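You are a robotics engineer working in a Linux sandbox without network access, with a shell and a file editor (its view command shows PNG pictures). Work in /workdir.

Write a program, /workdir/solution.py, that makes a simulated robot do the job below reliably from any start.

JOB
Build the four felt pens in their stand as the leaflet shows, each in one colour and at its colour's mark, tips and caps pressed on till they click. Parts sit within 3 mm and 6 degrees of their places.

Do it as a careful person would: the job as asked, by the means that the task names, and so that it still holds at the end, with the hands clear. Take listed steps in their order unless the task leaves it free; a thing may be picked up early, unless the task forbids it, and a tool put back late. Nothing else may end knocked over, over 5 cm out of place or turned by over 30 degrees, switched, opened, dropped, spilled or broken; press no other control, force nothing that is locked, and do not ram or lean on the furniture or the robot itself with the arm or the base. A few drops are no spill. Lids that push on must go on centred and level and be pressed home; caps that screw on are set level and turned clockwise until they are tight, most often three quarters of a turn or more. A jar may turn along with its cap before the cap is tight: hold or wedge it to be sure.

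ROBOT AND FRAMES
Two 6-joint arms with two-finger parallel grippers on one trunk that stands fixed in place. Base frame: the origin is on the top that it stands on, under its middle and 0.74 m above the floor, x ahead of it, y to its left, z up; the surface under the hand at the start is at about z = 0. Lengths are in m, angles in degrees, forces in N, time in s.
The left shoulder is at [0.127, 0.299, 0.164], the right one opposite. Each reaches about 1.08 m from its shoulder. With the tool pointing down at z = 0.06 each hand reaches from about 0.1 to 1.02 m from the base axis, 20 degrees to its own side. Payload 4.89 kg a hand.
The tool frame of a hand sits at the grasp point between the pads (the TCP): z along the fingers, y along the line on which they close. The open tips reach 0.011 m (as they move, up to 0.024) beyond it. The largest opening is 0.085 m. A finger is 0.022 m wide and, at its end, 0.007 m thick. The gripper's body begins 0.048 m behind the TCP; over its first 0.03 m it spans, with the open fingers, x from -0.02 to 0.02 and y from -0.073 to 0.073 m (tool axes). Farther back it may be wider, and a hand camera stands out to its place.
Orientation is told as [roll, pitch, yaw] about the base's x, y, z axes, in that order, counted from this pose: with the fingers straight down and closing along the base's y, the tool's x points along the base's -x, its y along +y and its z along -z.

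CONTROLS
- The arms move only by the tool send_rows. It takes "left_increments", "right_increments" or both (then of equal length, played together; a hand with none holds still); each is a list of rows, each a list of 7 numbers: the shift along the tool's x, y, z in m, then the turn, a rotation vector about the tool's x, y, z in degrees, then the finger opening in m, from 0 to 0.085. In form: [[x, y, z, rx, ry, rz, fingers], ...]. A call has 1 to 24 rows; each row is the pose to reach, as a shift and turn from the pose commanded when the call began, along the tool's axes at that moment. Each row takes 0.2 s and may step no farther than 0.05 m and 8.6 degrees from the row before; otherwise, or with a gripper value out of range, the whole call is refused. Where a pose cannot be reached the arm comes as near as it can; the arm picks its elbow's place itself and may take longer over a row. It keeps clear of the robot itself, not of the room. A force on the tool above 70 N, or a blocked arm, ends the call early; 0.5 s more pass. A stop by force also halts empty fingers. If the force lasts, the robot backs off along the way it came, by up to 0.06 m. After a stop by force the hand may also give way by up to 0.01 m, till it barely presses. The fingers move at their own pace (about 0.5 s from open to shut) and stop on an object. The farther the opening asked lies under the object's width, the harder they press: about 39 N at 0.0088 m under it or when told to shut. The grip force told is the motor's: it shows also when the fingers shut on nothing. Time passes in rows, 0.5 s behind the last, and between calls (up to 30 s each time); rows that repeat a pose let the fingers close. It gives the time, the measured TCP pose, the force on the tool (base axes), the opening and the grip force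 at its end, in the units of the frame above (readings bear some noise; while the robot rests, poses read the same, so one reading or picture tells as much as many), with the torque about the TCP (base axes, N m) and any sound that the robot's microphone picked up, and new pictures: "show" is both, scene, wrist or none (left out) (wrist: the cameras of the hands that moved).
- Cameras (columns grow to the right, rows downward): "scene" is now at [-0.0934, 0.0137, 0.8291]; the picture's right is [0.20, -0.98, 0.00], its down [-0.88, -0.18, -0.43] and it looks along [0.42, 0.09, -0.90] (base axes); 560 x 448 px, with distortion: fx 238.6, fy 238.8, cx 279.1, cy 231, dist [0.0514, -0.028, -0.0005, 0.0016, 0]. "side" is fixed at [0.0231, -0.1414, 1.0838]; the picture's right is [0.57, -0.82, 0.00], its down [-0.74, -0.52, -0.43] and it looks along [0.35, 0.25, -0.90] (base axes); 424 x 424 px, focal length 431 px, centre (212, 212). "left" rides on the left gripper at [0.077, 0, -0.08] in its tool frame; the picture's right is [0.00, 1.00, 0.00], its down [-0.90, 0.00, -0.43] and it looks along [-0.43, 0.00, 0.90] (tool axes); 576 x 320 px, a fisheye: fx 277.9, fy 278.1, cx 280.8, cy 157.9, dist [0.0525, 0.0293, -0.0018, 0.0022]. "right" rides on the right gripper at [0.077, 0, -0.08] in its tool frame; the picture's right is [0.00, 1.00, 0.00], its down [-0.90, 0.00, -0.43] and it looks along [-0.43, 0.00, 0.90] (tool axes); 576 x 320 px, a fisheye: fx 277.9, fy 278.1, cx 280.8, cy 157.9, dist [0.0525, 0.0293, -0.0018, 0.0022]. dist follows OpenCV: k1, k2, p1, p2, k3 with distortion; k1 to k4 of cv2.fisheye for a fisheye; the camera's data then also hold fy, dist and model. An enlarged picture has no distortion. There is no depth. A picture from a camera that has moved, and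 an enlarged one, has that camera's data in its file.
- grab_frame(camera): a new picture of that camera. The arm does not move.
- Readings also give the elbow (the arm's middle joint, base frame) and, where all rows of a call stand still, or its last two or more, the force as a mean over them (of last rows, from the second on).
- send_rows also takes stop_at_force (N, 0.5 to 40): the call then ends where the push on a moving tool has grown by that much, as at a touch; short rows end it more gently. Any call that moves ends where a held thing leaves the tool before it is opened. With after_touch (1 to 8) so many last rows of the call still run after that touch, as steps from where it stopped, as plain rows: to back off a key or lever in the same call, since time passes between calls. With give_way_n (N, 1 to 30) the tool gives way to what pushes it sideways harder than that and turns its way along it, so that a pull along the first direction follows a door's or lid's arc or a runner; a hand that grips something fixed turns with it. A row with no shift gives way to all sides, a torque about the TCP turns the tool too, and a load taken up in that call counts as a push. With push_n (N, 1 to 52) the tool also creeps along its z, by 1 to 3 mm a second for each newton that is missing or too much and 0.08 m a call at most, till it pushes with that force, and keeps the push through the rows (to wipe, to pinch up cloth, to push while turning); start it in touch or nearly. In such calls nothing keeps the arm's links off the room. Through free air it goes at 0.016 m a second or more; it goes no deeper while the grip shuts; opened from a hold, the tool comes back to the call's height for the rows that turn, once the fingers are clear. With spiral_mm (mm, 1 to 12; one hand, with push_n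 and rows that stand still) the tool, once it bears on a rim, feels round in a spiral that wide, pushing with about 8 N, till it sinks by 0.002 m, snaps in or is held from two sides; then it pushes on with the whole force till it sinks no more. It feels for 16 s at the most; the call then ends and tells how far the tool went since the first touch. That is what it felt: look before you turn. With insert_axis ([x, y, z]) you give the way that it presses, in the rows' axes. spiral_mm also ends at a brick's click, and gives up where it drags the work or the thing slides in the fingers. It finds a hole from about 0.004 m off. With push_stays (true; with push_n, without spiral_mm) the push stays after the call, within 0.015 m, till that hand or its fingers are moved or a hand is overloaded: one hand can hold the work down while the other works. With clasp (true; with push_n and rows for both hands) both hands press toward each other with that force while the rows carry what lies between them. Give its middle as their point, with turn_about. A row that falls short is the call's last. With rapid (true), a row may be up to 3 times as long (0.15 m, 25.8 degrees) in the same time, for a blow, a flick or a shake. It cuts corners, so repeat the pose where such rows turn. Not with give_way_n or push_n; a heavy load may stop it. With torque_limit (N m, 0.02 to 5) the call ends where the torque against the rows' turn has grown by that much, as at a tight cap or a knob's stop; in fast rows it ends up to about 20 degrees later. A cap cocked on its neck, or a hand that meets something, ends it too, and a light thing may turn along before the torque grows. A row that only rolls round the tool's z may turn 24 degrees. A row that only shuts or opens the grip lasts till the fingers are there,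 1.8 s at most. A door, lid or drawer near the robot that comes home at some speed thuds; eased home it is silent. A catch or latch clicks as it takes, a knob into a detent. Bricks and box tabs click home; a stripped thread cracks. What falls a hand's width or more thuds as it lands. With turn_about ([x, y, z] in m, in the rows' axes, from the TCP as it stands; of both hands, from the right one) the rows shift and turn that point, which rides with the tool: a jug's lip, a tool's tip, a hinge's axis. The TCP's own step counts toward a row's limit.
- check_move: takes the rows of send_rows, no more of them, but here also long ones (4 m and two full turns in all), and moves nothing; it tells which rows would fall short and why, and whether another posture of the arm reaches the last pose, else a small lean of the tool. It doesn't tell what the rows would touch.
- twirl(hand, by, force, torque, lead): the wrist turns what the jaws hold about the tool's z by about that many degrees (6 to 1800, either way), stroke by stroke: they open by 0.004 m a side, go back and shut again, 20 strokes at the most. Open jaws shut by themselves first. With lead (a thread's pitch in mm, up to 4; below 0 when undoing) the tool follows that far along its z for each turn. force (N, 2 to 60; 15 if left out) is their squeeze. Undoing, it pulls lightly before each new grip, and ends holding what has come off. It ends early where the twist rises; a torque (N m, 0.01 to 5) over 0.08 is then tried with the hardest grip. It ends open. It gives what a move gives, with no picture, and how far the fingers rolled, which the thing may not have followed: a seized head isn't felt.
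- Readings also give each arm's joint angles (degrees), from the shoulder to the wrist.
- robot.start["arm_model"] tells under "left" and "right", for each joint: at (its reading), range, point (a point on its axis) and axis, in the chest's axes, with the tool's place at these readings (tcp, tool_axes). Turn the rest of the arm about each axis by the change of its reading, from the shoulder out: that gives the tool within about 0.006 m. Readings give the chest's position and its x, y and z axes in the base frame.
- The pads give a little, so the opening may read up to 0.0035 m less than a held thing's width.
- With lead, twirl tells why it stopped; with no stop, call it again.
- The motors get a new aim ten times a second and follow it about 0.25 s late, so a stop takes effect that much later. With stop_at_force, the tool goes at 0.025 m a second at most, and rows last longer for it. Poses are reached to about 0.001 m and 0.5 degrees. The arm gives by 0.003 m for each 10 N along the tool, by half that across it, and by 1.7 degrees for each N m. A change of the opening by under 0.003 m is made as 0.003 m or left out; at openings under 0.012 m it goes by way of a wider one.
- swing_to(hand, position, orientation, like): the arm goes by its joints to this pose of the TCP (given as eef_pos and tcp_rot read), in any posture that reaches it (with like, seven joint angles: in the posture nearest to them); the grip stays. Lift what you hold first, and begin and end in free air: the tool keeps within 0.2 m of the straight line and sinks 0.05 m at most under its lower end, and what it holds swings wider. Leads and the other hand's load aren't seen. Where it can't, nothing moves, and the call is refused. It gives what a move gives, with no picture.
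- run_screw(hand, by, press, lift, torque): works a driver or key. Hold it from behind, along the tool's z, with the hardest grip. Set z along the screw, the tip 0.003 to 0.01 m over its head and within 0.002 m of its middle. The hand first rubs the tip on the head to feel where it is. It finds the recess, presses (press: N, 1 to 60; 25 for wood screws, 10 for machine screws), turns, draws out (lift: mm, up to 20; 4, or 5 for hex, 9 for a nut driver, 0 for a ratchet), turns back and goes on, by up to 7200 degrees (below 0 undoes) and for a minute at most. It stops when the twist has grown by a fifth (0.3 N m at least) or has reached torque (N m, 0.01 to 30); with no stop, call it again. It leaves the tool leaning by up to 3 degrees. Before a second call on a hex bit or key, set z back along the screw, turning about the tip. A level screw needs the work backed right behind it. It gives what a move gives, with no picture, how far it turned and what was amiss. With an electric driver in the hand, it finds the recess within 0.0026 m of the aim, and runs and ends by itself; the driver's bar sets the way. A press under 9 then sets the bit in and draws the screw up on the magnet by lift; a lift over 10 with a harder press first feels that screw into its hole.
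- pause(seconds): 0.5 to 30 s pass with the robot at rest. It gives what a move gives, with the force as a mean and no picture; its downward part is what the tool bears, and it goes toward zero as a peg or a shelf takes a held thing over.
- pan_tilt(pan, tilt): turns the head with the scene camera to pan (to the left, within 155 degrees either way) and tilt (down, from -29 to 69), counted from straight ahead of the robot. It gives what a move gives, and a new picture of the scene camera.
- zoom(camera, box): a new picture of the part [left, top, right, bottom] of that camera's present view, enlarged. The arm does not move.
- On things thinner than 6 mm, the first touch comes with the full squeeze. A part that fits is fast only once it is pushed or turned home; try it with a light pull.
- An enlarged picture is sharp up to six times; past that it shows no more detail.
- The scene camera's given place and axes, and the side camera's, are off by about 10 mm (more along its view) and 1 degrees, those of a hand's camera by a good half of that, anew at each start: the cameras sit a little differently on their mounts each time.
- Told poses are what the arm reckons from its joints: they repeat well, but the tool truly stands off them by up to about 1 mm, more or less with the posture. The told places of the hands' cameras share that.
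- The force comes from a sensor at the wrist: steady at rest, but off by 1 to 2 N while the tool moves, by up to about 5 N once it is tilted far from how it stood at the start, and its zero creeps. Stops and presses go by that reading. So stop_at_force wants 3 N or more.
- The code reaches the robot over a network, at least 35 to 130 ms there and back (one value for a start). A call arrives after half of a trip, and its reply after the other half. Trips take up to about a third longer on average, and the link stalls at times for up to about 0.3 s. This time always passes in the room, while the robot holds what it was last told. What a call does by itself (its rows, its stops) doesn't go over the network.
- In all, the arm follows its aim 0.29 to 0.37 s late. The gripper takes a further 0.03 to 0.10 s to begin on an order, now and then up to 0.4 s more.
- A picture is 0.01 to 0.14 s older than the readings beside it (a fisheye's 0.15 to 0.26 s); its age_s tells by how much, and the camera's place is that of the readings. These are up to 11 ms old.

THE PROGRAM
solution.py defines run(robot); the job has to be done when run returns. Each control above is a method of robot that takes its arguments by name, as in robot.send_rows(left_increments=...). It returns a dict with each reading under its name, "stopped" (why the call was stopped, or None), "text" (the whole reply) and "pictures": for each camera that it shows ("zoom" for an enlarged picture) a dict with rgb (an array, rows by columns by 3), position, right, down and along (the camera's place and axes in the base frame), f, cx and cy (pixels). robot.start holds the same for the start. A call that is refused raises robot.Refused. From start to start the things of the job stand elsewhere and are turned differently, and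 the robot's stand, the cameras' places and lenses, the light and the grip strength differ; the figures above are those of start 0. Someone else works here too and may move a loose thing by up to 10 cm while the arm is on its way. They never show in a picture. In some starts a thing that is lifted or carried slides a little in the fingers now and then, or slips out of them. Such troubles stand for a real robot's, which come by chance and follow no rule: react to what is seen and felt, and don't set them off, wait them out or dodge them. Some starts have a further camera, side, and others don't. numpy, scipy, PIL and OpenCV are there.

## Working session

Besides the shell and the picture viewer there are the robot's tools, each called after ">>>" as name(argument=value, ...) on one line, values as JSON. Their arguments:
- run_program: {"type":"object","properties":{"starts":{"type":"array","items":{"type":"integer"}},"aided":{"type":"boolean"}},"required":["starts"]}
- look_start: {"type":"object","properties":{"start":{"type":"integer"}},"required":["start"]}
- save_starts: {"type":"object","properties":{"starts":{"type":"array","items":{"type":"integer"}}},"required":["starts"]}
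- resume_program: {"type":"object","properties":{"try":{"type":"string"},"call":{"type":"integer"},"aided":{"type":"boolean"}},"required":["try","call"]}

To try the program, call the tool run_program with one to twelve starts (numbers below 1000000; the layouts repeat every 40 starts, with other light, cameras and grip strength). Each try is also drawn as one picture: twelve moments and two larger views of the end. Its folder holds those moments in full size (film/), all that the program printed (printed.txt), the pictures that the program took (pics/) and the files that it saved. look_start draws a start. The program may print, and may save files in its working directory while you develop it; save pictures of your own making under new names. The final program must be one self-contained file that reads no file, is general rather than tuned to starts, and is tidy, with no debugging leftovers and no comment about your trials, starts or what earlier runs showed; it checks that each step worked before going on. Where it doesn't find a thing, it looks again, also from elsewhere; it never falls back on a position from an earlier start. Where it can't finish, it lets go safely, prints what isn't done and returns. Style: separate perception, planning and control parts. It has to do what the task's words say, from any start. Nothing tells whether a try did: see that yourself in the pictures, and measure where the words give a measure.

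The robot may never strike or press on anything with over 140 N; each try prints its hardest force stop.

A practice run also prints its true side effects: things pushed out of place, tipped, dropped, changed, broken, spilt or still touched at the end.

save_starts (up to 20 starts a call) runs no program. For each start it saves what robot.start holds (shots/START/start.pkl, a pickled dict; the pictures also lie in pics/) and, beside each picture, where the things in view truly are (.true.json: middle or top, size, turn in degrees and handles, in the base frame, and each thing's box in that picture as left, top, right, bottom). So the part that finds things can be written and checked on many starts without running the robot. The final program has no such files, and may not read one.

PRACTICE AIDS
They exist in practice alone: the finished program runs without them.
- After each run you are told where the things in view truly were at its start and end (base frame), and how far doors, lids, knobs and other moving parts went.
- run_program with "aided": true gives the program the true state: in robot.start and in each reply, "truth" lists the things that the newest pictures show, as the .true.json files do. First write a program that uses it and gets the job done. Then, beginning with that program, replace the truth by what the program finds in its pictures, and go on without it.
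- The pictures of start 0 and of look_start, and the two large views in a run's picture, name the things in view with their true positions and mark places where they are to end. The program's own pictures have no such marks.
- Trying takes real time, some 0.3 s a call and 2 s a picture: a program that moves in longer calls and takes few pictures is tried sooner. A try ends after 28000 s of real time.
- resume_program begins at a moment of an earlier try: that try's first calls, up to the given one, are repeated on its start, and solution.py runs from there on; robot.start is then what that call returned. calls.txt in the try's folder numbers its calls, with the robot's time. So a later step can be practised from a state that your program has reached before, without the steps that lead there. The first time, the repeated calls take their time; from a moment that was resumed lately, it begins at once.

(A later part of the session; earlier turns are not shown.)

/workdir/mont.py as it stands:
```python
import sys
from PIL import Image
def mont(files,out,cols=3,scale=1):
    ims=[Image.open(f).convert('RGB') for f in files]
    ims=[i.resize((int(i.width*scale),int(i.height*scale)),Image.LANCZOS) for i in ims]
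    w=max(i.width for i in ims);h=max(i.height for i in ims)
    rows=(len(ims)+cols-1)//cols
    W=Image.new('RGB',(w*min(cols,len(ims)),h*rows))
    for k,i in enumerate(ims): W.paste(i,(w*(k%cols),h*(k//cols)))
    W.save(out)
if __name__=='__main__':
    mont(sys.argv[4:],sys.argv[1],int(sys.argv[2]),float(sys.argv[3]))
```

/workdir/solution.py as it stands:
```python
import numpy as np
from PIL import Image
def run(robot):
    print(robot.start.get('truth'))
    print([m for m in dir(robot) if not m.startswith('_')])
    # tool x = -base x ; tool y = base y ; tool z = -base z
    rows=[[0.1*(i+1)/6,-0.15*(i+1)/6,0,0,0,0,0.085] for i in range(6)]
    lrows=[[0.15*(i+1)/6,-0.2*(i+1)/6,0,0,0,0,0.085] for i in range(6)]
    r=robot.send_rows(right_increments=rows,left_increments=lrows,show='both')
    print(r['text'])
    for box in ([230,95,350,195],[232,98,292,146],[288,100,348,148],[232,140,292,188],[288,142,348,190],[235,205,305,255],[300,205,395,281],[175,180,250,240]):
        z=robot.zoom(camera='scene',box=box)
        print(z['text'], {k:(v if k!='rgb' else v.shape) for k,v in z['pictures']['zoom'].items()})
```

View /tmp/a.png

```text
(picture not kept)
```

View /workdir/runs/002_start0/film.png

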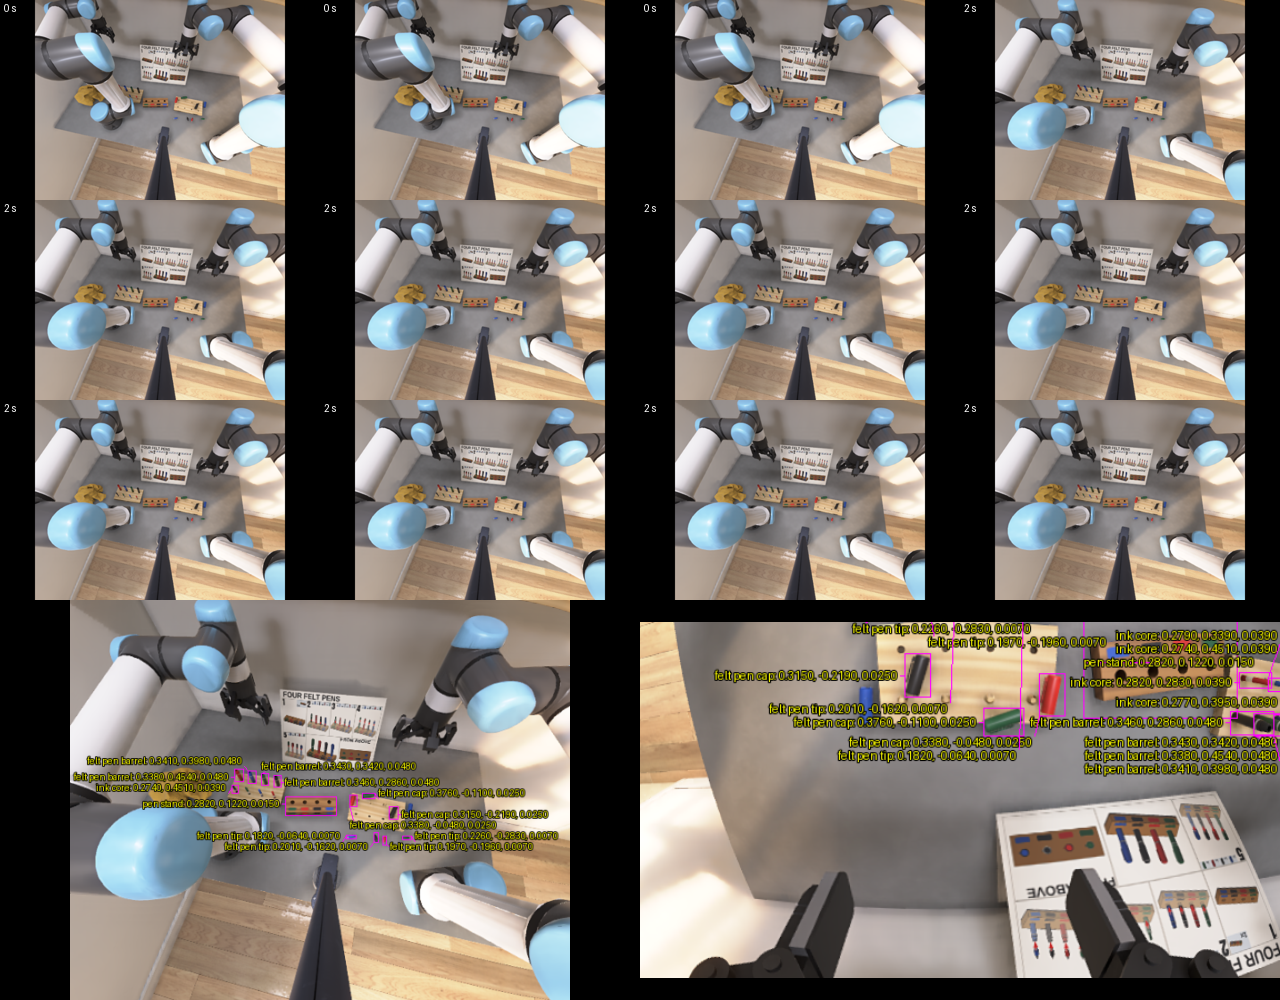

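```bash
cd /workdir
python3 -c "
import pickle,json,glob
for st in range(20):
  seen={}
  for f in glob.glob(f'shots/{st}/pics/*.true.json'):
    for t in json.load(open(f))['things']:
        seen[(t['name'],tuple(t['centre']))]=t
  s=pickle.load(open(f'shots/{st}/start.pkl','rb'))
  o=f'{st}: '
  mm=lambda c:','.join(str(round(x*1000)) for x in c)
  b=[t for t in seen.values() if 'barrel' in t['name']]
  import numpy as np
  o+='bar '+mm(np.mean([t['centre'][:2] for t in b],0))+'/%d '%b[0]['yaw']
  for k in sorted(seen):
    t=seen[k]
    if 'barrel' in k[0] or 'core' in k[0]:
        if t['tilt']>0: o+='!!'+str(t)
        continue
    o+=k[0].split()[-1][0]+' '+mm(t['centre'])+'/%d/%d '%(t['yaw'],t['tilt'])
  print(o,'|',mm(s['left_eef_pos']),mm(s['right_eef_pos']),s['head pan, tilt'], set(tuple(t['size']) for t in seen.values()) if st==0 else len(set(tuple(t['size']) for t in seen.values())|{(0.017,0.017,0.088),(0.212,0.076,0.03),(0.021,0.019,0.05)}))
"

```

```text
0: bar 342,370/-88 c 315,-219,25/-108/89 c 338,-48,25/-97/89 c 376,-110,25/20/90 t 182,-64,7/115/90 t 197,-196,7/169/90 t 201,-162,7/19/90 t 226,-283,7/-79/90 s 282,122,15/-77/0  | 555,541,319 474,-24,346 [11.6, 64.3] {(0.017, 0.017, 0.088), (0.009, 0.009, 0.069), (0.014, 0.014, 0.039), (0.021, 0.019, 0.05), (0.212, 0.076, 0.03)}
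1: bar 338,261/-102 c 335,-150,25/-76/89 c 345,-207,25/69/89 c 368,-260,25/163/89 t 187,-231,7/65/90 t 208,-327,7/123/90 t 283,-283,27/-90/0 t 283,-171,27/-90/0 s 296,-16,15/143/0  | 533,173,331 643,-266,291 [-4.2, 64.8] 5
2: bar 340,387/-93 c 328,-69,25/-31/90 c 332,-133,25/15/90 c 348,-183,41/0/0 t 201,-66,7/74/90 t 205,-164,7/157/90 t 208,-247,7/-59/90 t 215,-106,7/-25/90 s 337,179,15/9/0  | 568,556,274 388,21,338 [11.7, 64.2] 5
3: bar 340,326/-80 c 348,-177,41/0/0 c 376,-118,25/-136/89 c 392,-267,9/176/90 t 217,-313,7/-77/90 t 218,-115,7/18/90 t 230,-227,7/63/90 t 236,-164,7/58/90 s 301,94,15/-15/0  | 624,427,311 469,-80,337 [6.7, 61.8] 5
4: bar 285,328/-100 c 319,-178,25/134/90 c 360,-87,8/94/90 c 377,-262,8/-10/90 t 186,-149,7/-105/90 t 233,-289,27/-90/0 t 233,-233,27/-90/0 t 233,-177,27/-90/0 s 213,3,15/18/0  | 532,396,301 546,-129,334 [-1.4, 59.7] 5
5: bar 338,321/-86 c 310,-187,25/-103/89 c 319,-251,25/99/89 c 421,-111,8/63/90 t 229,-249,7/-51/90 t 234,-286,7/-122/90 t 239,-181,7/-105/90 t 283,-121,27/-90/0 s 293,42,15/15/0  | 544,420,335 554,-89,308 [3.0, 60.8] 5
6: bar 346,386/-85 c 313,-122,25/-90/89 c 348,-183,41/0/0 c 367,-64,25/-180/89 t 189,-189,7/64/90 t 228,-93,7/41/90 t 236,-279,7/-96/90 t 283,-71,27/-90/0 s 315,134,15/-124/0  | 586,464,292 558,-55,313 [12.7, 65.0] 5
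7: bar 333,291/-88 c 348,-283,41/0/0 c 348,-171,41/0/0 c 428,-256,8/11/90 t 207,-201,7/-70/90 t 212,-346,7/159/90 t 218,-274,7/78/90 t 240,-226,7/73/90 s 318,6,15/-59/0  | 431,198,355 589,-181,288 [-4.5, 61.9] 5
8: bar 344,281/-95 c 313,-301,25/-159/89 c 321,-174,25/-177/89 c 367,-214,25/-155/89 c 434,-340,8/-52/90 t 196,-181,7/-148/90 t 234,-280,7/-130/90 l 596,127,133/-84/0 s 285,17,15/128/0  | 544,251,253 658,-306,261 [-9.5, 60.8] 6
9: bar 324,367/-89 c 334,-207,25/-152/89 c 348,-127,41/0/0 c 404,-31,8/29/90 t 208,-173,7/-174/90 t 213,-239,7/67/90 t 228,-134,7/-2/90 t 230,-85,7/-57/90 s 272,118,15/-82/0  | 426,488,289 474,24,292 [6.3, 64.4] 5
10: bar 328,266/-94 c 354,-204,24/57/90 c 387,-306,22/99/130 c 431,-117,8/-26/90 t 231,-296,7/113/90 t 237,-157,7/-56/90 t 283,-227,27/-90/0 t 321,-382,7/170/90 s 297,-20,15/-138/0  | 582,283,330 509,-236,326 [0.8, 63.1] 5
11: bar 345,266/-98 c 328,-258,25/-107/89 c 368,-318,25/-14/89 c 373,-130,20/-173/121 t 214,-193,7/-66/90 t 219,-248,7/-34/90 t 237,-336,7/72/90 t 283,-283,27/-90/0 s 276,-18,15/-6/0  | 590,319,346 569,-178,342 [1.4, 64.9] 5
12: bar 284,321/-98 c 273,-97,25/-152/90 c 298,-289,41/0/0 c 298,-233,41/0/0 c 384,-150,8/19/90 t 158,-198,7/153/90 t 233,-177,27/-90/0 t 233,-121,27/-90/0 t 255,-332,7/-162/90 l 548,14,133/-83/0 s 242,91,15/-154/0  | 615,496,252 604,-143,281 [6.6, 67.4] 6
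13: bar 340,302/-90 c 316,-258,25/46/89 c 366,-83,11/-10/90 c 406,-148,10/-142/89 t 218,-159,7/142/90 t 221,-320,7/80/90 t 230,-212,7/-48/90 t 281,-130,27/-90/0 s 290,59,15/-101/0  | 633,378,279 547,-126,296 [7.7, 64.7] 5
14: bar 333,348/-85 c 327,-188,25/171/89 c 355,-250,25/89/89 c 392,-138,18/89/119 t 232,-271,7/-119/90 t 238,-125,7/-61/90 t 242,-205,7/73/90 t 283,-177,27/-90/0 s 331,88,15/57/0  | 548,331,313 546,-128,342 [12.9, 65.2] 5
15: bar 332,241/-90 c 336,-170,8/95/90 c 348,-277,41/0/0 c 426,-331,8/-119/90 t 233,-300,7/97/90 t 242,-347,7/86/90 t 282,-434,7/1/90 t 283,-221,27/-90/0 s 264,22,15/12/0  | 576,144,323 475,-299,355 [-8.8, 63.9] 5
16: bar 330,280/-94 c 325,-238,25/-25/89 c 348,-171,41/0/0 c 397,-267,18/98/113 t 206,-173,7/-123/90 t 268,-379,7/-69/90 t 283,-283,27/-90/0 t 283,-227,27/-90/0 s 272,49,15/40/0  | 518,217,291 510,-235,316 [0.5, 64.3] 5
17: bar 325,248/-89 c 302,-113,8/85/90 c 348,-283,41/0/0 c 391,-211,8/-1/90 t 206,-309,7/46/90 t 236,-173,7/-123/90 t 242,-218,7/-85/90 t 247,-388,7/104/90 s 332,7,15/-142/0  | 518,216,343 526,-196,259 [-3.7, 63.4] 5
18: bar 342,268/-96 c 380,-301,25/-121/89 c 390,-228,8/180/90 c 425,-161,8/-62/90 t 222,-274,7/56/90 t 283,-339,27/-90/0 t 283,-227,27/-90/0 t 283,-171,27/-90/0 s 272,-37,15/-3/0  | 622,281,303 600,-197,313 [0.9, 64.6] 5
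19: bar 347,322/-97 c 348,-177,41/0/0 c 354,-103,25/-140/90 c 375,-216,25/35/90 t 196,-155,7/80/90 t 225,-199,7/144/90 t 237,-110,7/-119/90 t 283,-289,27/-90/0 s 342,77,15/-5/0  | 468,308,352 541,-150,338 [11.7, 68.8] 5
```

```bash
mkdir -p /workdir/src /workdir/exp; cd /workdir; cat > exp/base.py <<'EOF'
import numpy as np, cv2, time
from scipy.spatial.transform import Rotation
DOWN = np.diag([-1.0, 1.0, -1.0]); UP=np.array([0,0,1.0])
def unit(v):
    v=np.asarray(v,float); return v/np.linalg.norm(v,axis=-1,keepdims=True)
def turn(v): return Rotation.from_rotvec(v).as_matrix()
def pose(R,p):
    T=np.eye(4);T[:3,:3]=R;T[:3,3]=p;return T
def inv(T): return np.linalg.inv(T)
def att(yaw,lean=0):
    """yaw about z; lean>0 tips the hand's body toward the camera side (camera underneath)"""
    return turn([0,0,np.radians(yaw)])@turn([0,-np.radians(lean),0])@DOWN
class Chain:
    def __init__(s,model,chest):
        s.at=np.array(model['at']);s.range=np.array(model['range'])
        s.pt=np.array(model['point'])+chest;s.ax=np.array(model['axis'])
        s.tool=pose(np.array(model['tool_axes']).T,np.array(model['tcp'])+chest)
    def fk(s,q):
        R=np.eye(3);p=np.zeros(3);P=[];A=[]
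        for pt,ax,d in zip(s.pt,s.ax,np.radians(q-s.at)):
            P.append(R@pt+p);A.append(R@ax)
            r=cv2.Rodrigues(ax*d)[0];p=p+R@(pt-r@pt);R=R@r
        return pose(R,p)@s.tool,np.array(P),np.array(A)
    def ik(s,T):
        best=None
        for roll in (0,120,-120):
            q=s.at.copy();q[6]=roll
            for i in range(60):
                F,P,A=s.fk(q)
                e=np.r_[T[:3,3]-F[:3,3],0.3*Rotation.from_matrix(T[:3,:3]@F[:3,:3].T).as_rotvec()]
                if np.linalg.norm(e)<1e-4:
                    q[6]=(q[6]+180)%360-180
                    return q
                J=np.vstack([np.cross(A,F[:3,3]-P).T,0.3*A.T])
                d=J.T@np.linalg.solve(J@J.T+1e-4*np.eye(6),e)
                q+=np.degrees(d*min(1,0.3/np.abs(d).max()))
class Arm:
    def __init__(s,robot,side):
        s.robot=robot;s.side=side;s.r=robot.start;s.grip=0.085
        s.chain=Chain(robot.start['arm_model'][side],np.array(robot.start['chest position']))
    def get(s,k): return np.array(s.r[s.side+'_'+k])
    @property
    def T(s): return pose(Rotation.from_euler('xyz',s.get('tcp_rot'),degrees=True).as_matrix()@DOWN,s.get('eef_pos'))
    def send(s,Ts,grip=None,**kw):
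        if grip is not None: s.grip=grip
        B=inv(s.T);rows=[]
        for T in Ts:
            D=B@T;rows.append([*map(float,D[:3,3]),*map(float,Rotation.from_matrix(D[:3,:3]).as_rotvec(degrees=True)),s.grip])
        s.r=s.robot.send_rows(**{s.side+'_increments':rows},**kw)
        if s.r['stopped']: print('STOP',s.side,s.r['stopped'])
        return s.r
    def line(s,G,step=0.03,grip=None,hold=0,**kw):
        T=s.T;rv=Rotation.from_matrix(G[:3,:3]@T[:3,:3].T).as_rotvec()
        n=int(max(np.linalg.norm(G[:3,3]-T[:3,3])/step,np.degrees(np.linalg.norm(rv))/7))+1
        n=min(n,24-hold)
        return s.send([pose(turn(rv*k/n)@T[:3,:3],T[:3,3]+(G[:3,3]-T[:3,3])*k/n) for k in range(1,n+1)]+[G]*hold,grip,**kw)
    def go(s,G,grip=None,fine=True):
        q1=s.chain.ik(G)
        for it in range(6):
            T=s.T;q0=s.get('joint angles')
            Rs=[s.chain.fk(q0+(q1-q0)*k/10)[0][:3,:3] for k in range(11)]
            ang=max(np.degrees(Rotation.from_matrix(a@b.T).magnitude()) for a,b in zip(Rs,Rs[1:]))*10
            n=int(max(np.linalg.norm(G[:3,3]-T[:3,3])/0.04,ang/6.5))+1
            Ts=[pose(s.chain.fk(q0+(q1-q0)*k/n)[0][:3,:3],T[:3,3]+(G[:3,3]-T[:3,3])*k/n) for k in range(1,n)]+[G]
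            s.send(Ts[:20],grip)
            if n<=20 or s.r['stopped']: break
        if fine: s.send([G,G])
    def fingers(s,w,n=2): return s.send([s.T]*n,w)
    def log(s,tag=''):
        extra=[l for l in s.r['text'].split('\n') if not l.startswith(('left','right','chest','head','t:'))]
        print(tag,s.r['t'],s.get('eef_pos'),s.get('tcp_rot'),'F',s.get('force'),'w',s.get('grip_width'),s.get('grasp_force'),extra)
MOUNT=pose(np.array([[0,1,0],[-0.9026,0,-0.4305],[-0.4305,0,0.9026]]).T,[0.0765,0,-0.08])
def view_pose(target,dist,yaw,lean,off=0):
    R=att(yaw,lean);d=R@MOUNT[:3,:3]@np.array([0,np.sin(np.radians(off)),np.cos(np.radians(off))])
    return pose(R,np.array(target)-d*dist-R@MOUNT[:3,3])
def proj(p,X,C=None):
    if C is None: C=pose(np.array([p['right'],p['down'],p['along']]).T,p['position'])
    c=(np.atleast_2d(X)-C[:3,3])@C[:3,:3]
    r=np.hypot(c[:,0],c[:,1])+1e-12;th=np.arctan2(r,c[:,2]);k=p['dist']
    d=th*(1+k[0]*th**2+k[1]*th**4+k[2]*th**6+k[3]*th**8)
    return np.c_[p['cx']+p['f']*d*c[:,0]/r,p['cy']+p['fy']*d*c[:,1]/r]
def zoom(arm,X,k):
    p=arm.robot.start['pictures'][arm.side]
    u,v=proj(p,X,arm.T@MOUNT)[0];w,h=288/k,160/k
    u=np.clip(u,w,576-w);v=np.clip(v,h,320-h)
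    return arm.robot.zoom(camera=arm.side,box=[int(u-w),int(v-h),int(u+w),int(v+h)])
EOF
cat > exp/e1.py <<'EOF'
def run(robot):
    L,R=Arm(robot,'left'),Arm(robot,'right')
    t0=time.time()
    R.go(pose(att(0),[0.38,-0.33,0.33]));L.go(pose(att(0),[0.38,0.36,0.33]))
    S=[0.282,0.122,0.03]
    for A,park in ((L,[0.38,0.42,0.33]),(R,[0.38,-0.33,0.33])):
        for yaw,lean,d in ((0,0,0.26),(90,-10,0.30),(-90,-10,0.30),(0,-35,0.28),(0,10,0.2)):
            G=view_pose(S,d,yaw,lean,-5)
            A.go(G,fine=False);A.log('coarse');A.send([G,G]);A.log('fine  ');print(G[:3,3].round(4))
            zoom(A,S,1.4 if yaw else 1.7)
        A.go(pose(att(0),park))
    for X in ([0.182,-0.064,0.007],[0.226,-0.283,0.007],[0.376,-0.11,0.025],[0.35,-0.295,0.008]):
        for yaw,lean in ((0,-25),(0,5),(90,0)):
            R.go(view_pose(X,0.17,yaw,lean));zoom(R,X,4)
    R.go(pose(att(0),[0.33,0.05,0.2]),grip=0.014)
    for yaw in (0,):
        X=[0.33,0.05,0.23]
        L.go(view_pose(X,0.3,-90,45))
        zoom(L,X,1.2);zoom(L,[0.33,0.05,0.195],5)
        R.go(pose(att(90),[0.33,0.05,0.2]),grip=0.014)
        zoom(L,X,1.2);zoom(L,[0.33,0.05,0.195],5)
        robot.grab_frame(camera='right')
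        R.fingers(0.04);zoom(L,[0.33,0.05,0.22],3)
    print(time.time()-t0)
EOF
cat exp/base.py exp/e1.py > solution.py
```

```text
(no output)
```

>>> run_program(starts=[0])

```text
start 0: the program crashed; ended at 88 s after 57 calls; force stops 0; side effects: none; picture: runs/003_start0/film.png
truly, at the start (base frame, m): pen stand middle [0.282, 0.122, 0.015], turned -77.0 degrees; felt pen barrel middle [0.343, 0.342, 0.048], turned -88.0 degrees; ink core middle [0.277, 0.395, 0.039], turned -88.0 degrees; felt pen barrel middle [0.338, 0.454, 0.048], turned -88.0 degrees; ink core middle [0.282, 0.283, 0.039], turned -88.0 degrees; felt pen barrel middle [0.346, 0.286, 0.048], turned -88.0 degrees; ink core middle [0.274, 0.451, 0.039], turned -88.0 degrees; felt pen barrel middle [0.341, 0.398, 0.048], turned -88.0 degrees; ink core middle [0.279, 0.339, 0.039], turned -88.0 degrees; felt pen tip middle [0.226, -0.283, 0.007], turned -79.0 degrees; felt pen cap middle [0.376, -0.11, 0.025], turned 20.0 degrees; felt pen tip middle [0.197, -0.196, 0.007], turned 169.0 degrees; felt pen cap middle [0.338, -0.048, 0.025], turned -97.0 degrees; felt pen tip middle [0.201, -0.162, 0.007], turned 19.0 degrees; felt pen cap middle [0.315, -0.219, 0.025], turned -108.0 degrees; felt pen tip middle [0.182, -0.064, 0.007], turned 115.0 degrees
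truly, at the end (base frame, m): pen stand middle [0.282, 0.122, 0.015], turned -77.0 degrees; felt pen barrel middle [0.343, 0.342, 0.048], turned -88.0 degrees; ink core middle [0.277, 0.395, 0.039], turned -88.0 degrees; felt pen barrel middle [0.338, 0.454, 0.048], turned -88.0 degrees; ink core middle [0.282, 0.283, 0.039], turned -88.0 degrees; felt pen barrel middle [0.346, 0.286, 0.048], turned -88.0 degrees; ink core middle [0.274, 0.451, 0.039], turned -88.0 degrees; felt pen barrel middle [0.341, 0.398, 0.048], turned -88.0 degrees; ink core middle [0.279, 0.339, 0.039], turned -88.0 degrees; felt pen tip middle [0.226, -0.283, 0.007], turned -79.0 degrees; felt pen cap middle [0.376, -0.11, 0.025], turned 20.0 degrees; felt pen tip middle [0.197, -0.196, 0.007], turned 169.0 degrees; felt pen cap middle [0.338, -0.048, 0.025], turned -97.0 degrees; felt pen tip middle [0.201, -0.162, 0.007], turned 19.0 degrees; felt pen cap middle [0.315, -0.219, 0.025], turned -108.0 degrees; felt pen tip middle [0.182, -0.064, 0.007], turned 115.0 degrees
.1 []
[0.282  0.1288 0.2329]
coarse 22.5 [0.2822 0.1151 0.2326] [ -0.2  10.2 -89.9] F [-0.7 -0.4  0.5] w 0.0853 0.0 []
fine   23.6 [0.2822 0.115  0.2326] [ -0.2  10.1 -89.8] F [-0.3 -0.7  0.2] w 0.0853 0.1 []
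[0.282  0.1152 0.2329]
coarse 27.4 [0.3688 0.1216 0.1928] [-0.1 34.8 -0.2] F [ 1.1 -0.5  0.7] w 0.0853 0.1 []
fine   28.5 [0.3689 0.1216 0.1918] [-0.1 34.8 -0.3] F [ 0.5 -0.6  0. ] w 0.0853 0.1 []
[0.3689 0.122  0.1917]
coarse 30.9 [0.2697 0.1221 0.1367] [ 0.1 -9.9  0.2] F [ 0.1 -0.4  0.4] w 0.0853 0.1 []
fine   32.0 [0.2697 0.1219 0.1366] [ 0.1 -9.8  0.2] F [ 0.2 -0.2  0.1] w 0.0853 0.0 []
[0.2697 0.122  0.1368]
coarse 39.4 [0.2663 0.1216 0.1914] [-0.3  0.1  0. ] F [-0.1 -0.4  0.1] w 0.0853 0.1 []
fine   40.9 [0.2682 0.122  0.1941] [0.1 0.2 0. ] F [-0.2 -0.2 -0.3] w 0.0853 0.0 []
[0.2674 0.122  0.1935]
coarse 44.5 [0.2815 0.1286 0.2326] [ 0.  10.  90.1] F [ 0.  -0.7  0. ] w 0.0853 0.1 []
fine   45.6 [0.2815 0.1286 0.2325] [ 0. 10. 90.] F [ 0.3 -0.6  0. ] w 0.0853 0.0 []
[0.282  0.1288 0.2329]
coarse 52.9 [0.282  0.1157 0.2325] [  0.1  10.  -90.3] F [-0.2  0.  -0.3] w 0.0853 0.0 []
fine   54.0 [0.2825 0.1146 0.2326] [  0.1  10.  -89.9] F [ 0.4  0.2 -0.1] w 0.0853 0.0 []
[0.282  0.1152 0.2329]
coarse 58.0 [0.3681 0.1225 0.1916] [ 0.  34.9  0. ] F [-0.2 -1.6 -0.8] w 0.0853 0.1 []
fine   59.1 [0.3688 0.1219 0.1918] [-0.1 34.9 -0.1] F [-0.2 -1.3 -0.5] w 0.0853 0.0 []
[0.3689 0.122  0.1917]
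coarse 61.5 [0.2701 0.1212 0.1376] [  0.  -10.    0.2] F [ 0.7 -0.5  0.6] w 0.0853 0.0 []
fine   62.7 [0.2699 0.1224 0.1364] [  0.  -10.    0.2] F [ 0.9 -0.7  0.4] w 0.0853 0.1 []
[0.2697 0.122  0.1368]
Traceback (most recent call last):
  File "solution.py", line 100, in run
    R.go(view_pose(X,0.17,yaw,lean));zoom(R,X,4)
    ~~~~^^^^^^^^^^^^^^^^^^^^^^^^^^^^
  File "solution.py", line 67, in go
    if fine: s.send([G,G])
             ~~~~~~^^^^^^^
  File "solution.py", line 49, in send
    s.r=s.robot.send_rows(**{s.side+'_increments':rows},**kw)
        ~~~~~~~~~~~~~~~~~^^^^^^^^^^^^^^^^^^^^^^^^^^^^^^^^^^^^
Refused: row 1 steps farther than a row can; nothing moved
```

```bash
cd /workdir; tail -12 runs/003_start0/calls.txt; ls runs/003_start0/pics/*zoom.png | wc -l; python3 mont.py /tmp/a.png 3 0.85 $(ls runs/003_start0/pics/*zoom*.png | tail -n +6) runs/003_start0/film/11*
```

```text
45 74.2 s send_rows
46 74.2 s zoom
47 77.8 s send_rows
48 78.9 s send_rows
49 78.9 s zoom
50 82.7 s send_rows
51 83.8 s send_rows
52 83.9 s zoom
53 85.6 s send_rows
54 86.5 s send_rows
55 86.6 s zoom
56 87.5 s send_rows
15
```

View /tmp/a.png

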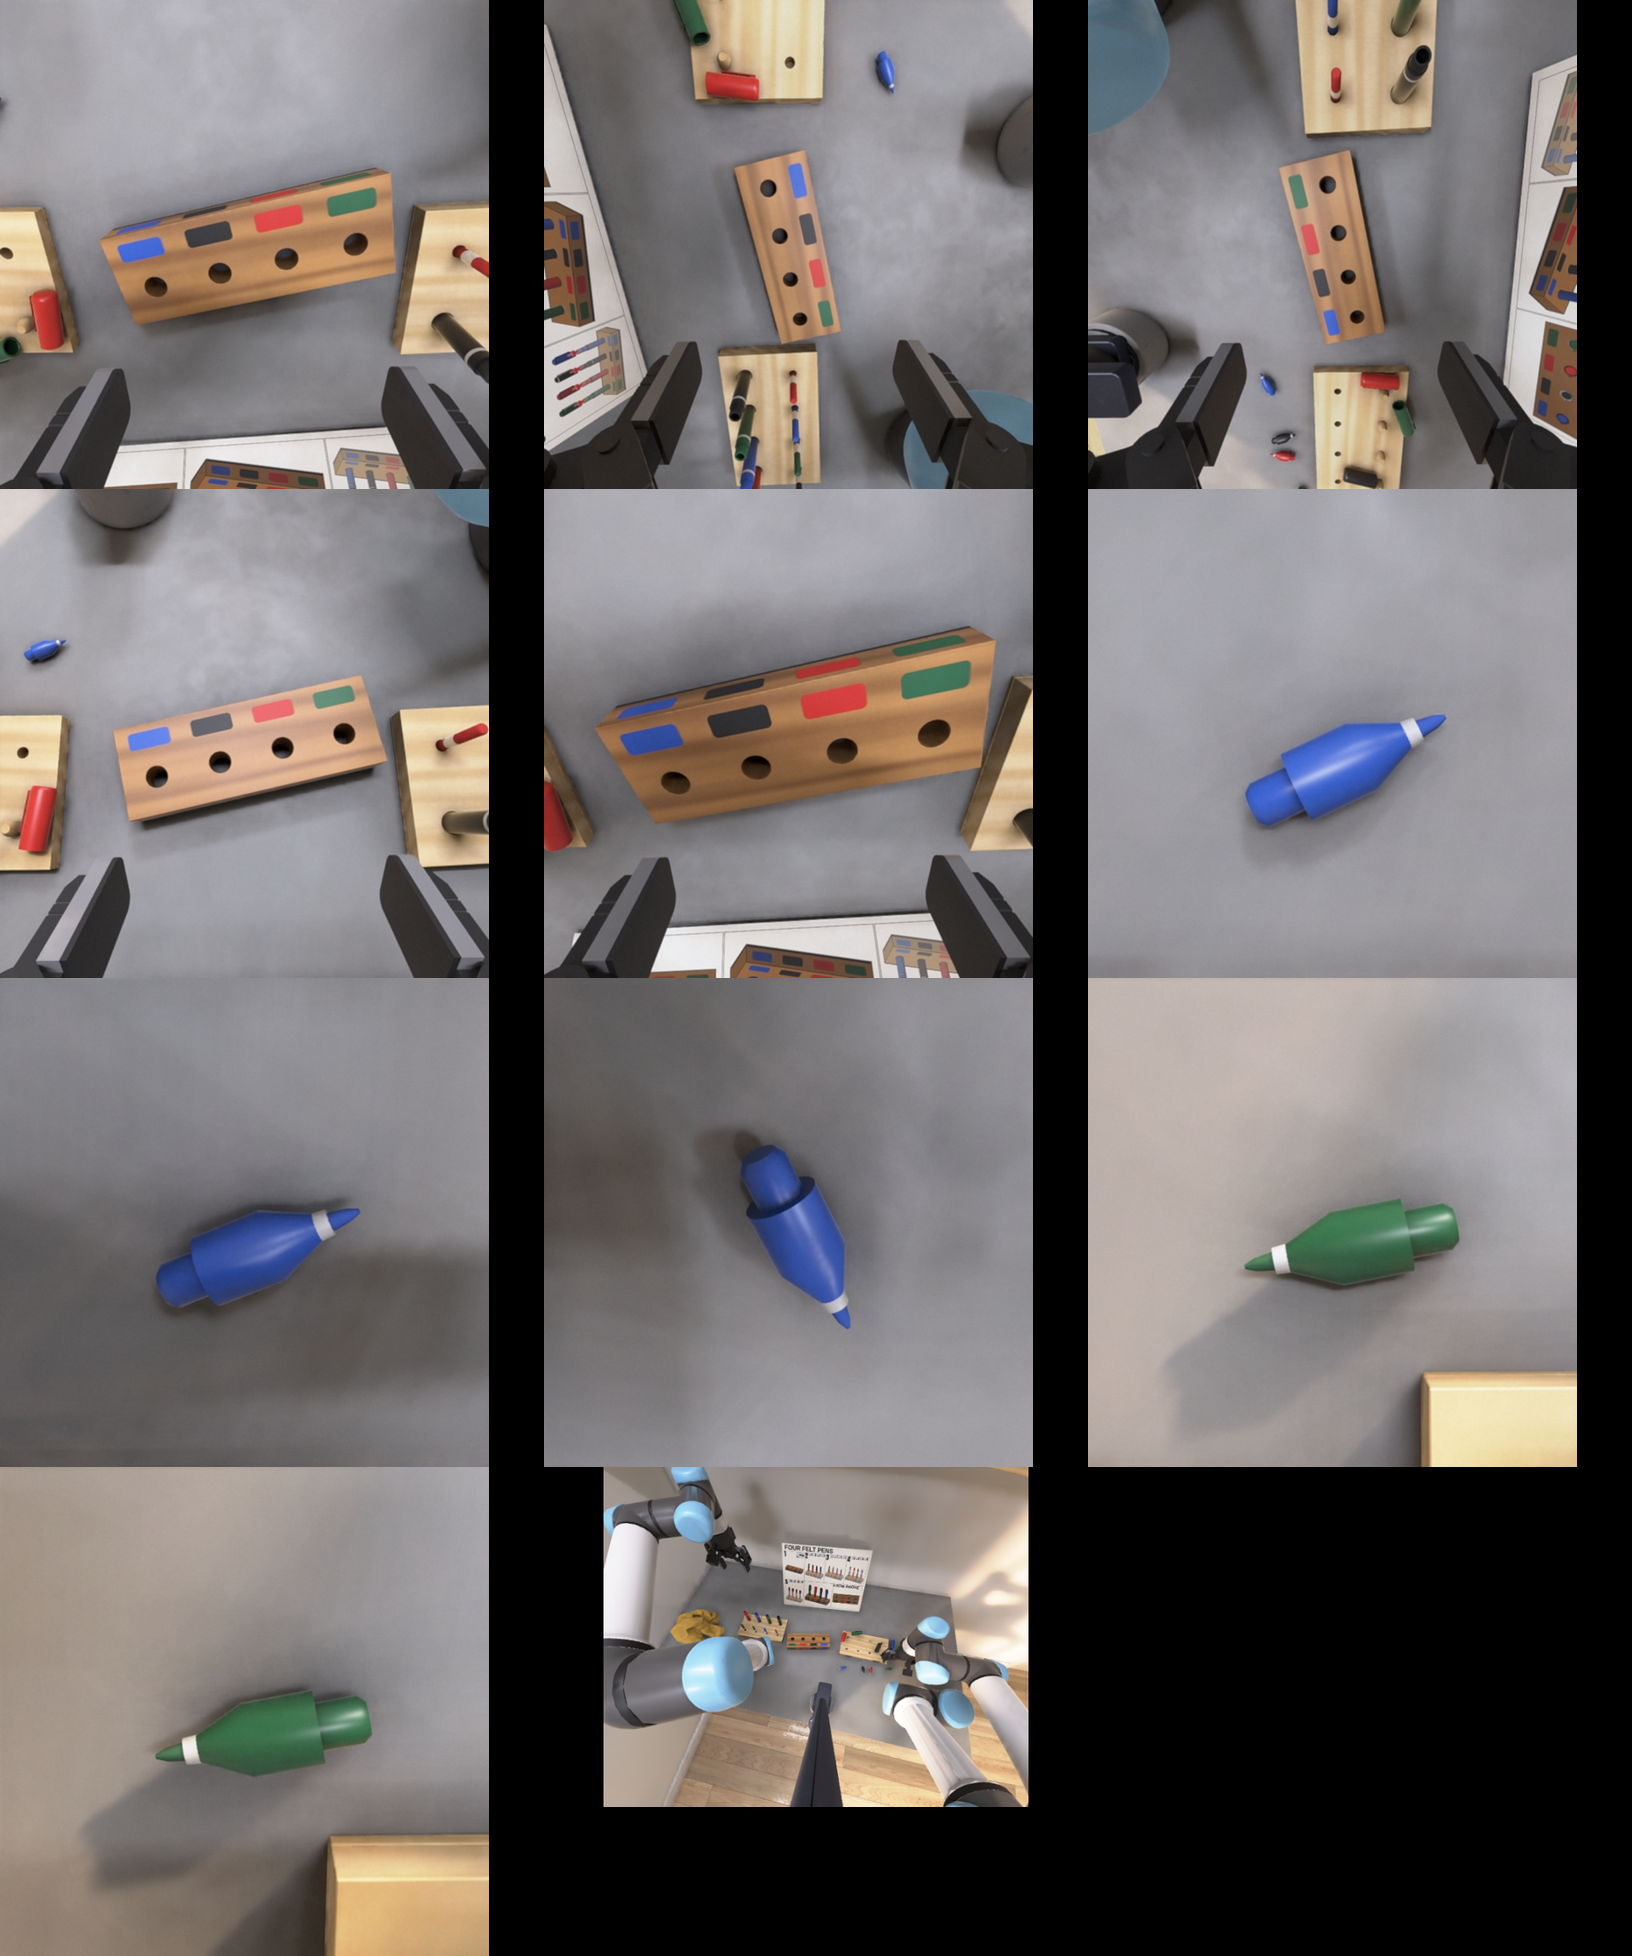

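```bash
cd /workdir; python3 - <<'EOF'
s=open('exp/base.py').read()
s=s.replace("s.chain=Chain(robot.start['arm_model'][side],np.array(robot.start['chest position']))","s.chain=Chain(robot.start.get('arm_model',MODEL0)[side],np.array([0,0,0.1639]))")
s=s.replace("p=arm.robot.start['pictures'][arm.side]","p=dict(f=277.9,fy=278.1,cx=280.8,cy=157.9,dist=[0.0525,0.0293,-0.0018,0.0022])")
import pickle
s="MODEL0="+repr(pickle.load(open('shots/0/start.pkl','rb'))['arm_model'])+"\n"+s
open('exp/base.py','w').write(s)
EOF
cat > exp/e2.py <<'EOF'
def run(robot):
    print(robot.start['text'][-700:], list(robot.start))
    L,R=Arm(robot,'left'),Arm(robot,'right')
    G=view_pose([0.226,-0.283,0.007],0.17,90,0);D=inv(R.T)@G
    print(robot.check_move(right_increments=[[*map(float,D[:3,3]),*map(float,Rotation.from_matrix(D[:3,:3]).as_rotvec(degrees=True)),0.085]]))
    R.go(pose(att(0),[0.33,-0.25,0.2]))
    for X in ([0.376,-0.11,0.025],[0.35,-0.295,0.008]):
        for yaw,lean in ((0,-25),(0,25),(-70,15)):
            R.go(view_pose(X,0.19,yaw,lean));zoom(R,X,5)
    R.go(pose(att(0),[0.33,-0.25,0.25]))
    X=[0.346,0.286,0.06]
    L.go(view_pose(X,0.22,0,-25));zoom(L,X,8)
    L.go(view_pose(X,0.22,90,0));zoom(L,X,4)
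    L.go(view_pose(X,0.22,100,35));zoom(L,X,4);zoom(L,[0.282,0.283,0.05],4)
    L.go(pose(att(0),[0.35,0.35,0.25]))
    R.go(pose(att(0),[0.33,0.05,0.2]),grip=0.014)
    X=[0.33,0.05,0.27]
    L.go(view_pose(X,0.33,-90,64.5))
    zoom(L,X,2);zoom(L,[0.33,0.05,0.21],7)
    R.go(pose(att(90),[0.33,0.05,0.2]),grip=0.014)
    zoom(L,X,2);zoom(L,[0.33,0.05,0.21],7)
    R.log()
    R.fingers(0.035);zoom(L,[0.33,0.05,0.23],4);R.log()
EOF
cat exp/base.py exp/e2.py > solution.py
```

```text
(no output)
```

>>> resume_program(try="runs/003_start0", call=56)

```text
start 0: the program ran to its end; ended at 150 s after 47 calls; force stops 0; side effects: none; picture: runs/004_start0/film.png
truly, at the start (base frame, m): pen stand middle [0.282, 0.122, 0.015], turned -77.0 degrees; felt pen barrel middle [0.343, 0.342, 0.048], turned -88.0 degrees; ink core middle [0.277, 0.395, 0.039], turned -88.0 degrees; felt pen barrel middle [0.338, 0.454, 0.048], turned -88.0 degrees; ink core middle [0.282, 0.283, 0.039], turned -88.0 degrees; felt pen barrel middle [0.346, 0.286, 0.048], turned -88.0 degrees; ink core middle [0.274, 0.451, 0.039], turned -88.0 degrees; felt pen barrel middle [0.341, 0.398, 0.048], turned -88.0 degrees; ink core middle [0.279, 0.339, 0.039], turned -88.0 degrees; felt pen tip middle [0.226, -0.283, 0.007], turned -79.0 degrees; felt pen cap middle [0.376, -0.11, 0.025], turned 20.0 degrees; felt pen tip middle [0.197, -0.196, 0.007], turned 169.0 degrees; felt pen cap middle [0.338, -0.048, 0.025], turned -97.0 degrees; felt pen tip middle [0.201, -0.162, 0.007], turned 19.0 degrees; felt pen cap middle [0.315, -0.219, 0.025], turned -108.0 degrees; felt pen tip middle [0.182, -0.064, 0.007], turned 115.0 degrees
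truly, at the end (base frame, m): pen stand middle [0.282, 0.122, 0.015], turned -77.0 degrees; felt pen barrel middle [0.343, 0.342, 0.048], turned -88.0 degrees; ink core middle [0.277, 0.395, 0.039], turned -88.0 degrees; felt pen barrel middle [0.338, 0.454, 0.048], turned -88.0 degrees; ink core middle [0.282, 0.283, 0.039], turned -88.0 degrees; felt pen barrel middle [0.346, 0.286, 0.048], turned -88.0 degrees; ink core middle [0.274, 0.451, 0.039], turned -88.0 degrees; felt pen barrel middle [0.341, 0.398, 0.048], turned -88.0 degrees; ink core middle [0.279, 0.339, 0.039], turned -88.0 degrees; felt pen tip middle [0.226, -0.283, 0.007], turned -79.0 degrees; felt pen cap middle [0.376, -0.11, 0.025], turned 20.0 degrees; felt pen tip middle [0.197, -0.196, 0.007], turned 169.0 degrees; felt pen cap middle [0.338, -0.048, 0.025], turned -97.0 degrees; felt pen tip middle [0.201, -0.162, 0.007], turned 19.0 degrees; felt pen cap middle [0.315, -0.219, 0.025], turned -108.0 degrees; felt pen tip middle [0.182, -0.064, 0.007], turned 115.0 degrees
24.9, -28.0, 0.0, 113.3, 85.4, 89.8, -24.6]
left_elbow: [-0.1181, 0.33, 0.539]
right_eef_pos: [0.2333, -0.2833, 0.078]
right_tcp_rot: [0.0, 2.8, 1.5]
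right_force: [0.7, -0.4, -0.4]
right_torque: [0.09, 0.11, 0.03]
right_grip_width: 0.0853
right_grasp_force: 0.0
right_joint angles: [0.9, -38.6, 0.0, 154.5, 113.1, 90.0, -0.6]
right_elbow: [-0.2049, -0.4169, 0.4958]
right hand out of reach, approached as far as the arm can: row 1 (row 1: the arm would meet the robot's body; short by 0.0 m and 5.0 degrees)
right joints allow a turn about the tool's z of: [0.0, -170.0]
chest position: [-0.0, -0.0, 0.1639]
chest axes: [[1.0, 0.0, 0.0], [0.0, 1.0, 0.0], [0.0, 0.0, 1.0]]
head pan, tilt: [11.6, 64.3] ['stopped', 'text', 't', 'left_eef_pos', 'left_tcp_rot', 'left_force', 'left_torque', 'left_grip_width', 'left_grasp_force', 'left_joint angles', 'left_elbow', 'right_eef_pos', 'right_tcp_rot', 'right_force', 'right_torque', 'right_grip_width', 'right_grasp_force', 'right_joint angles', 'right_elbow', 'right hand out of reach, approached as far as the arm can', "right joints allow a turn about the tool's z of", 'chest position', 'chest axes', 'head pan, tilt', 'pictures', 'arm_model']
{'stopped': None, 'text': "right hand would fall short: row 1 (row 1: the arm would meet the robot's body; short by 0.008 m and 88.0 degrees; another posture of the arm reaches the last pose)", 'right hand would fall short': "row 1 (row 1: the arm would meet the robot's body; short by 0.008 m and 88.0 degrees; another posture of the arm reaches the last pose)", 'pictures': {}}
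 148.6 [0.3295 0.0502 0.1999] [ 0.2 -0.1 90. ] F [ 0.2 -0.1 -0.1] w 0.0136 0.1 []
 150.0 [0.3303 0.0505 0.1999] [-0.3 -0.2 90. ] F [ 0.1 -0.5 -0.2] w 0.0357 0.0 []
```

```bash
cd /workdir; python3 mont.py /tmp/a.png 4 0.75 runs/004_start0/pics/*zoom*.png; ls runs/004_start0/pics/*zoom*.png | xargs -n1 basename | tr '\n' ' '; ls runs/003_start0/pics/*zoom*.png | xargs -n1 basename | tr '\n' ' '; cat runs/004_start0/pics/$(ls runs/004_start0/pics | grep zoom.json | head -1)
```

```text
076_zoom.png 080_zoom.png 084_zoom.png 087_zoom.png 091_zoom.png 094_zoom.png 100_zoom.png 104_zoom.png 107_zoom.png 108_zoom.png 117_zoom.png 118_zoom.png 121_zoom.png 122_zoom.png 124_zoom.png 008_zoom.png 012_zoom.png 017_zoom.png 021_zoom.png 024_zoom.png 031_zoom.png 034_zoom.png 039_zoom.png 043_zoom.png 046_zoom.png 053_zoom.png 056_zoom.png 060_zoom.png 064_zoom.png 067_zoom.png {"position": [0.3739, -0.1101, 0.2151], "right": [0.0011, 1.0, -0.0001], "down": [0.9999, -0.0011, 0.011], "along": [0.011, -0.0001, -0.9999], "f": 1358.5, "cx": 291.8, "cy": 292.4, "age_s": 0.207}
```

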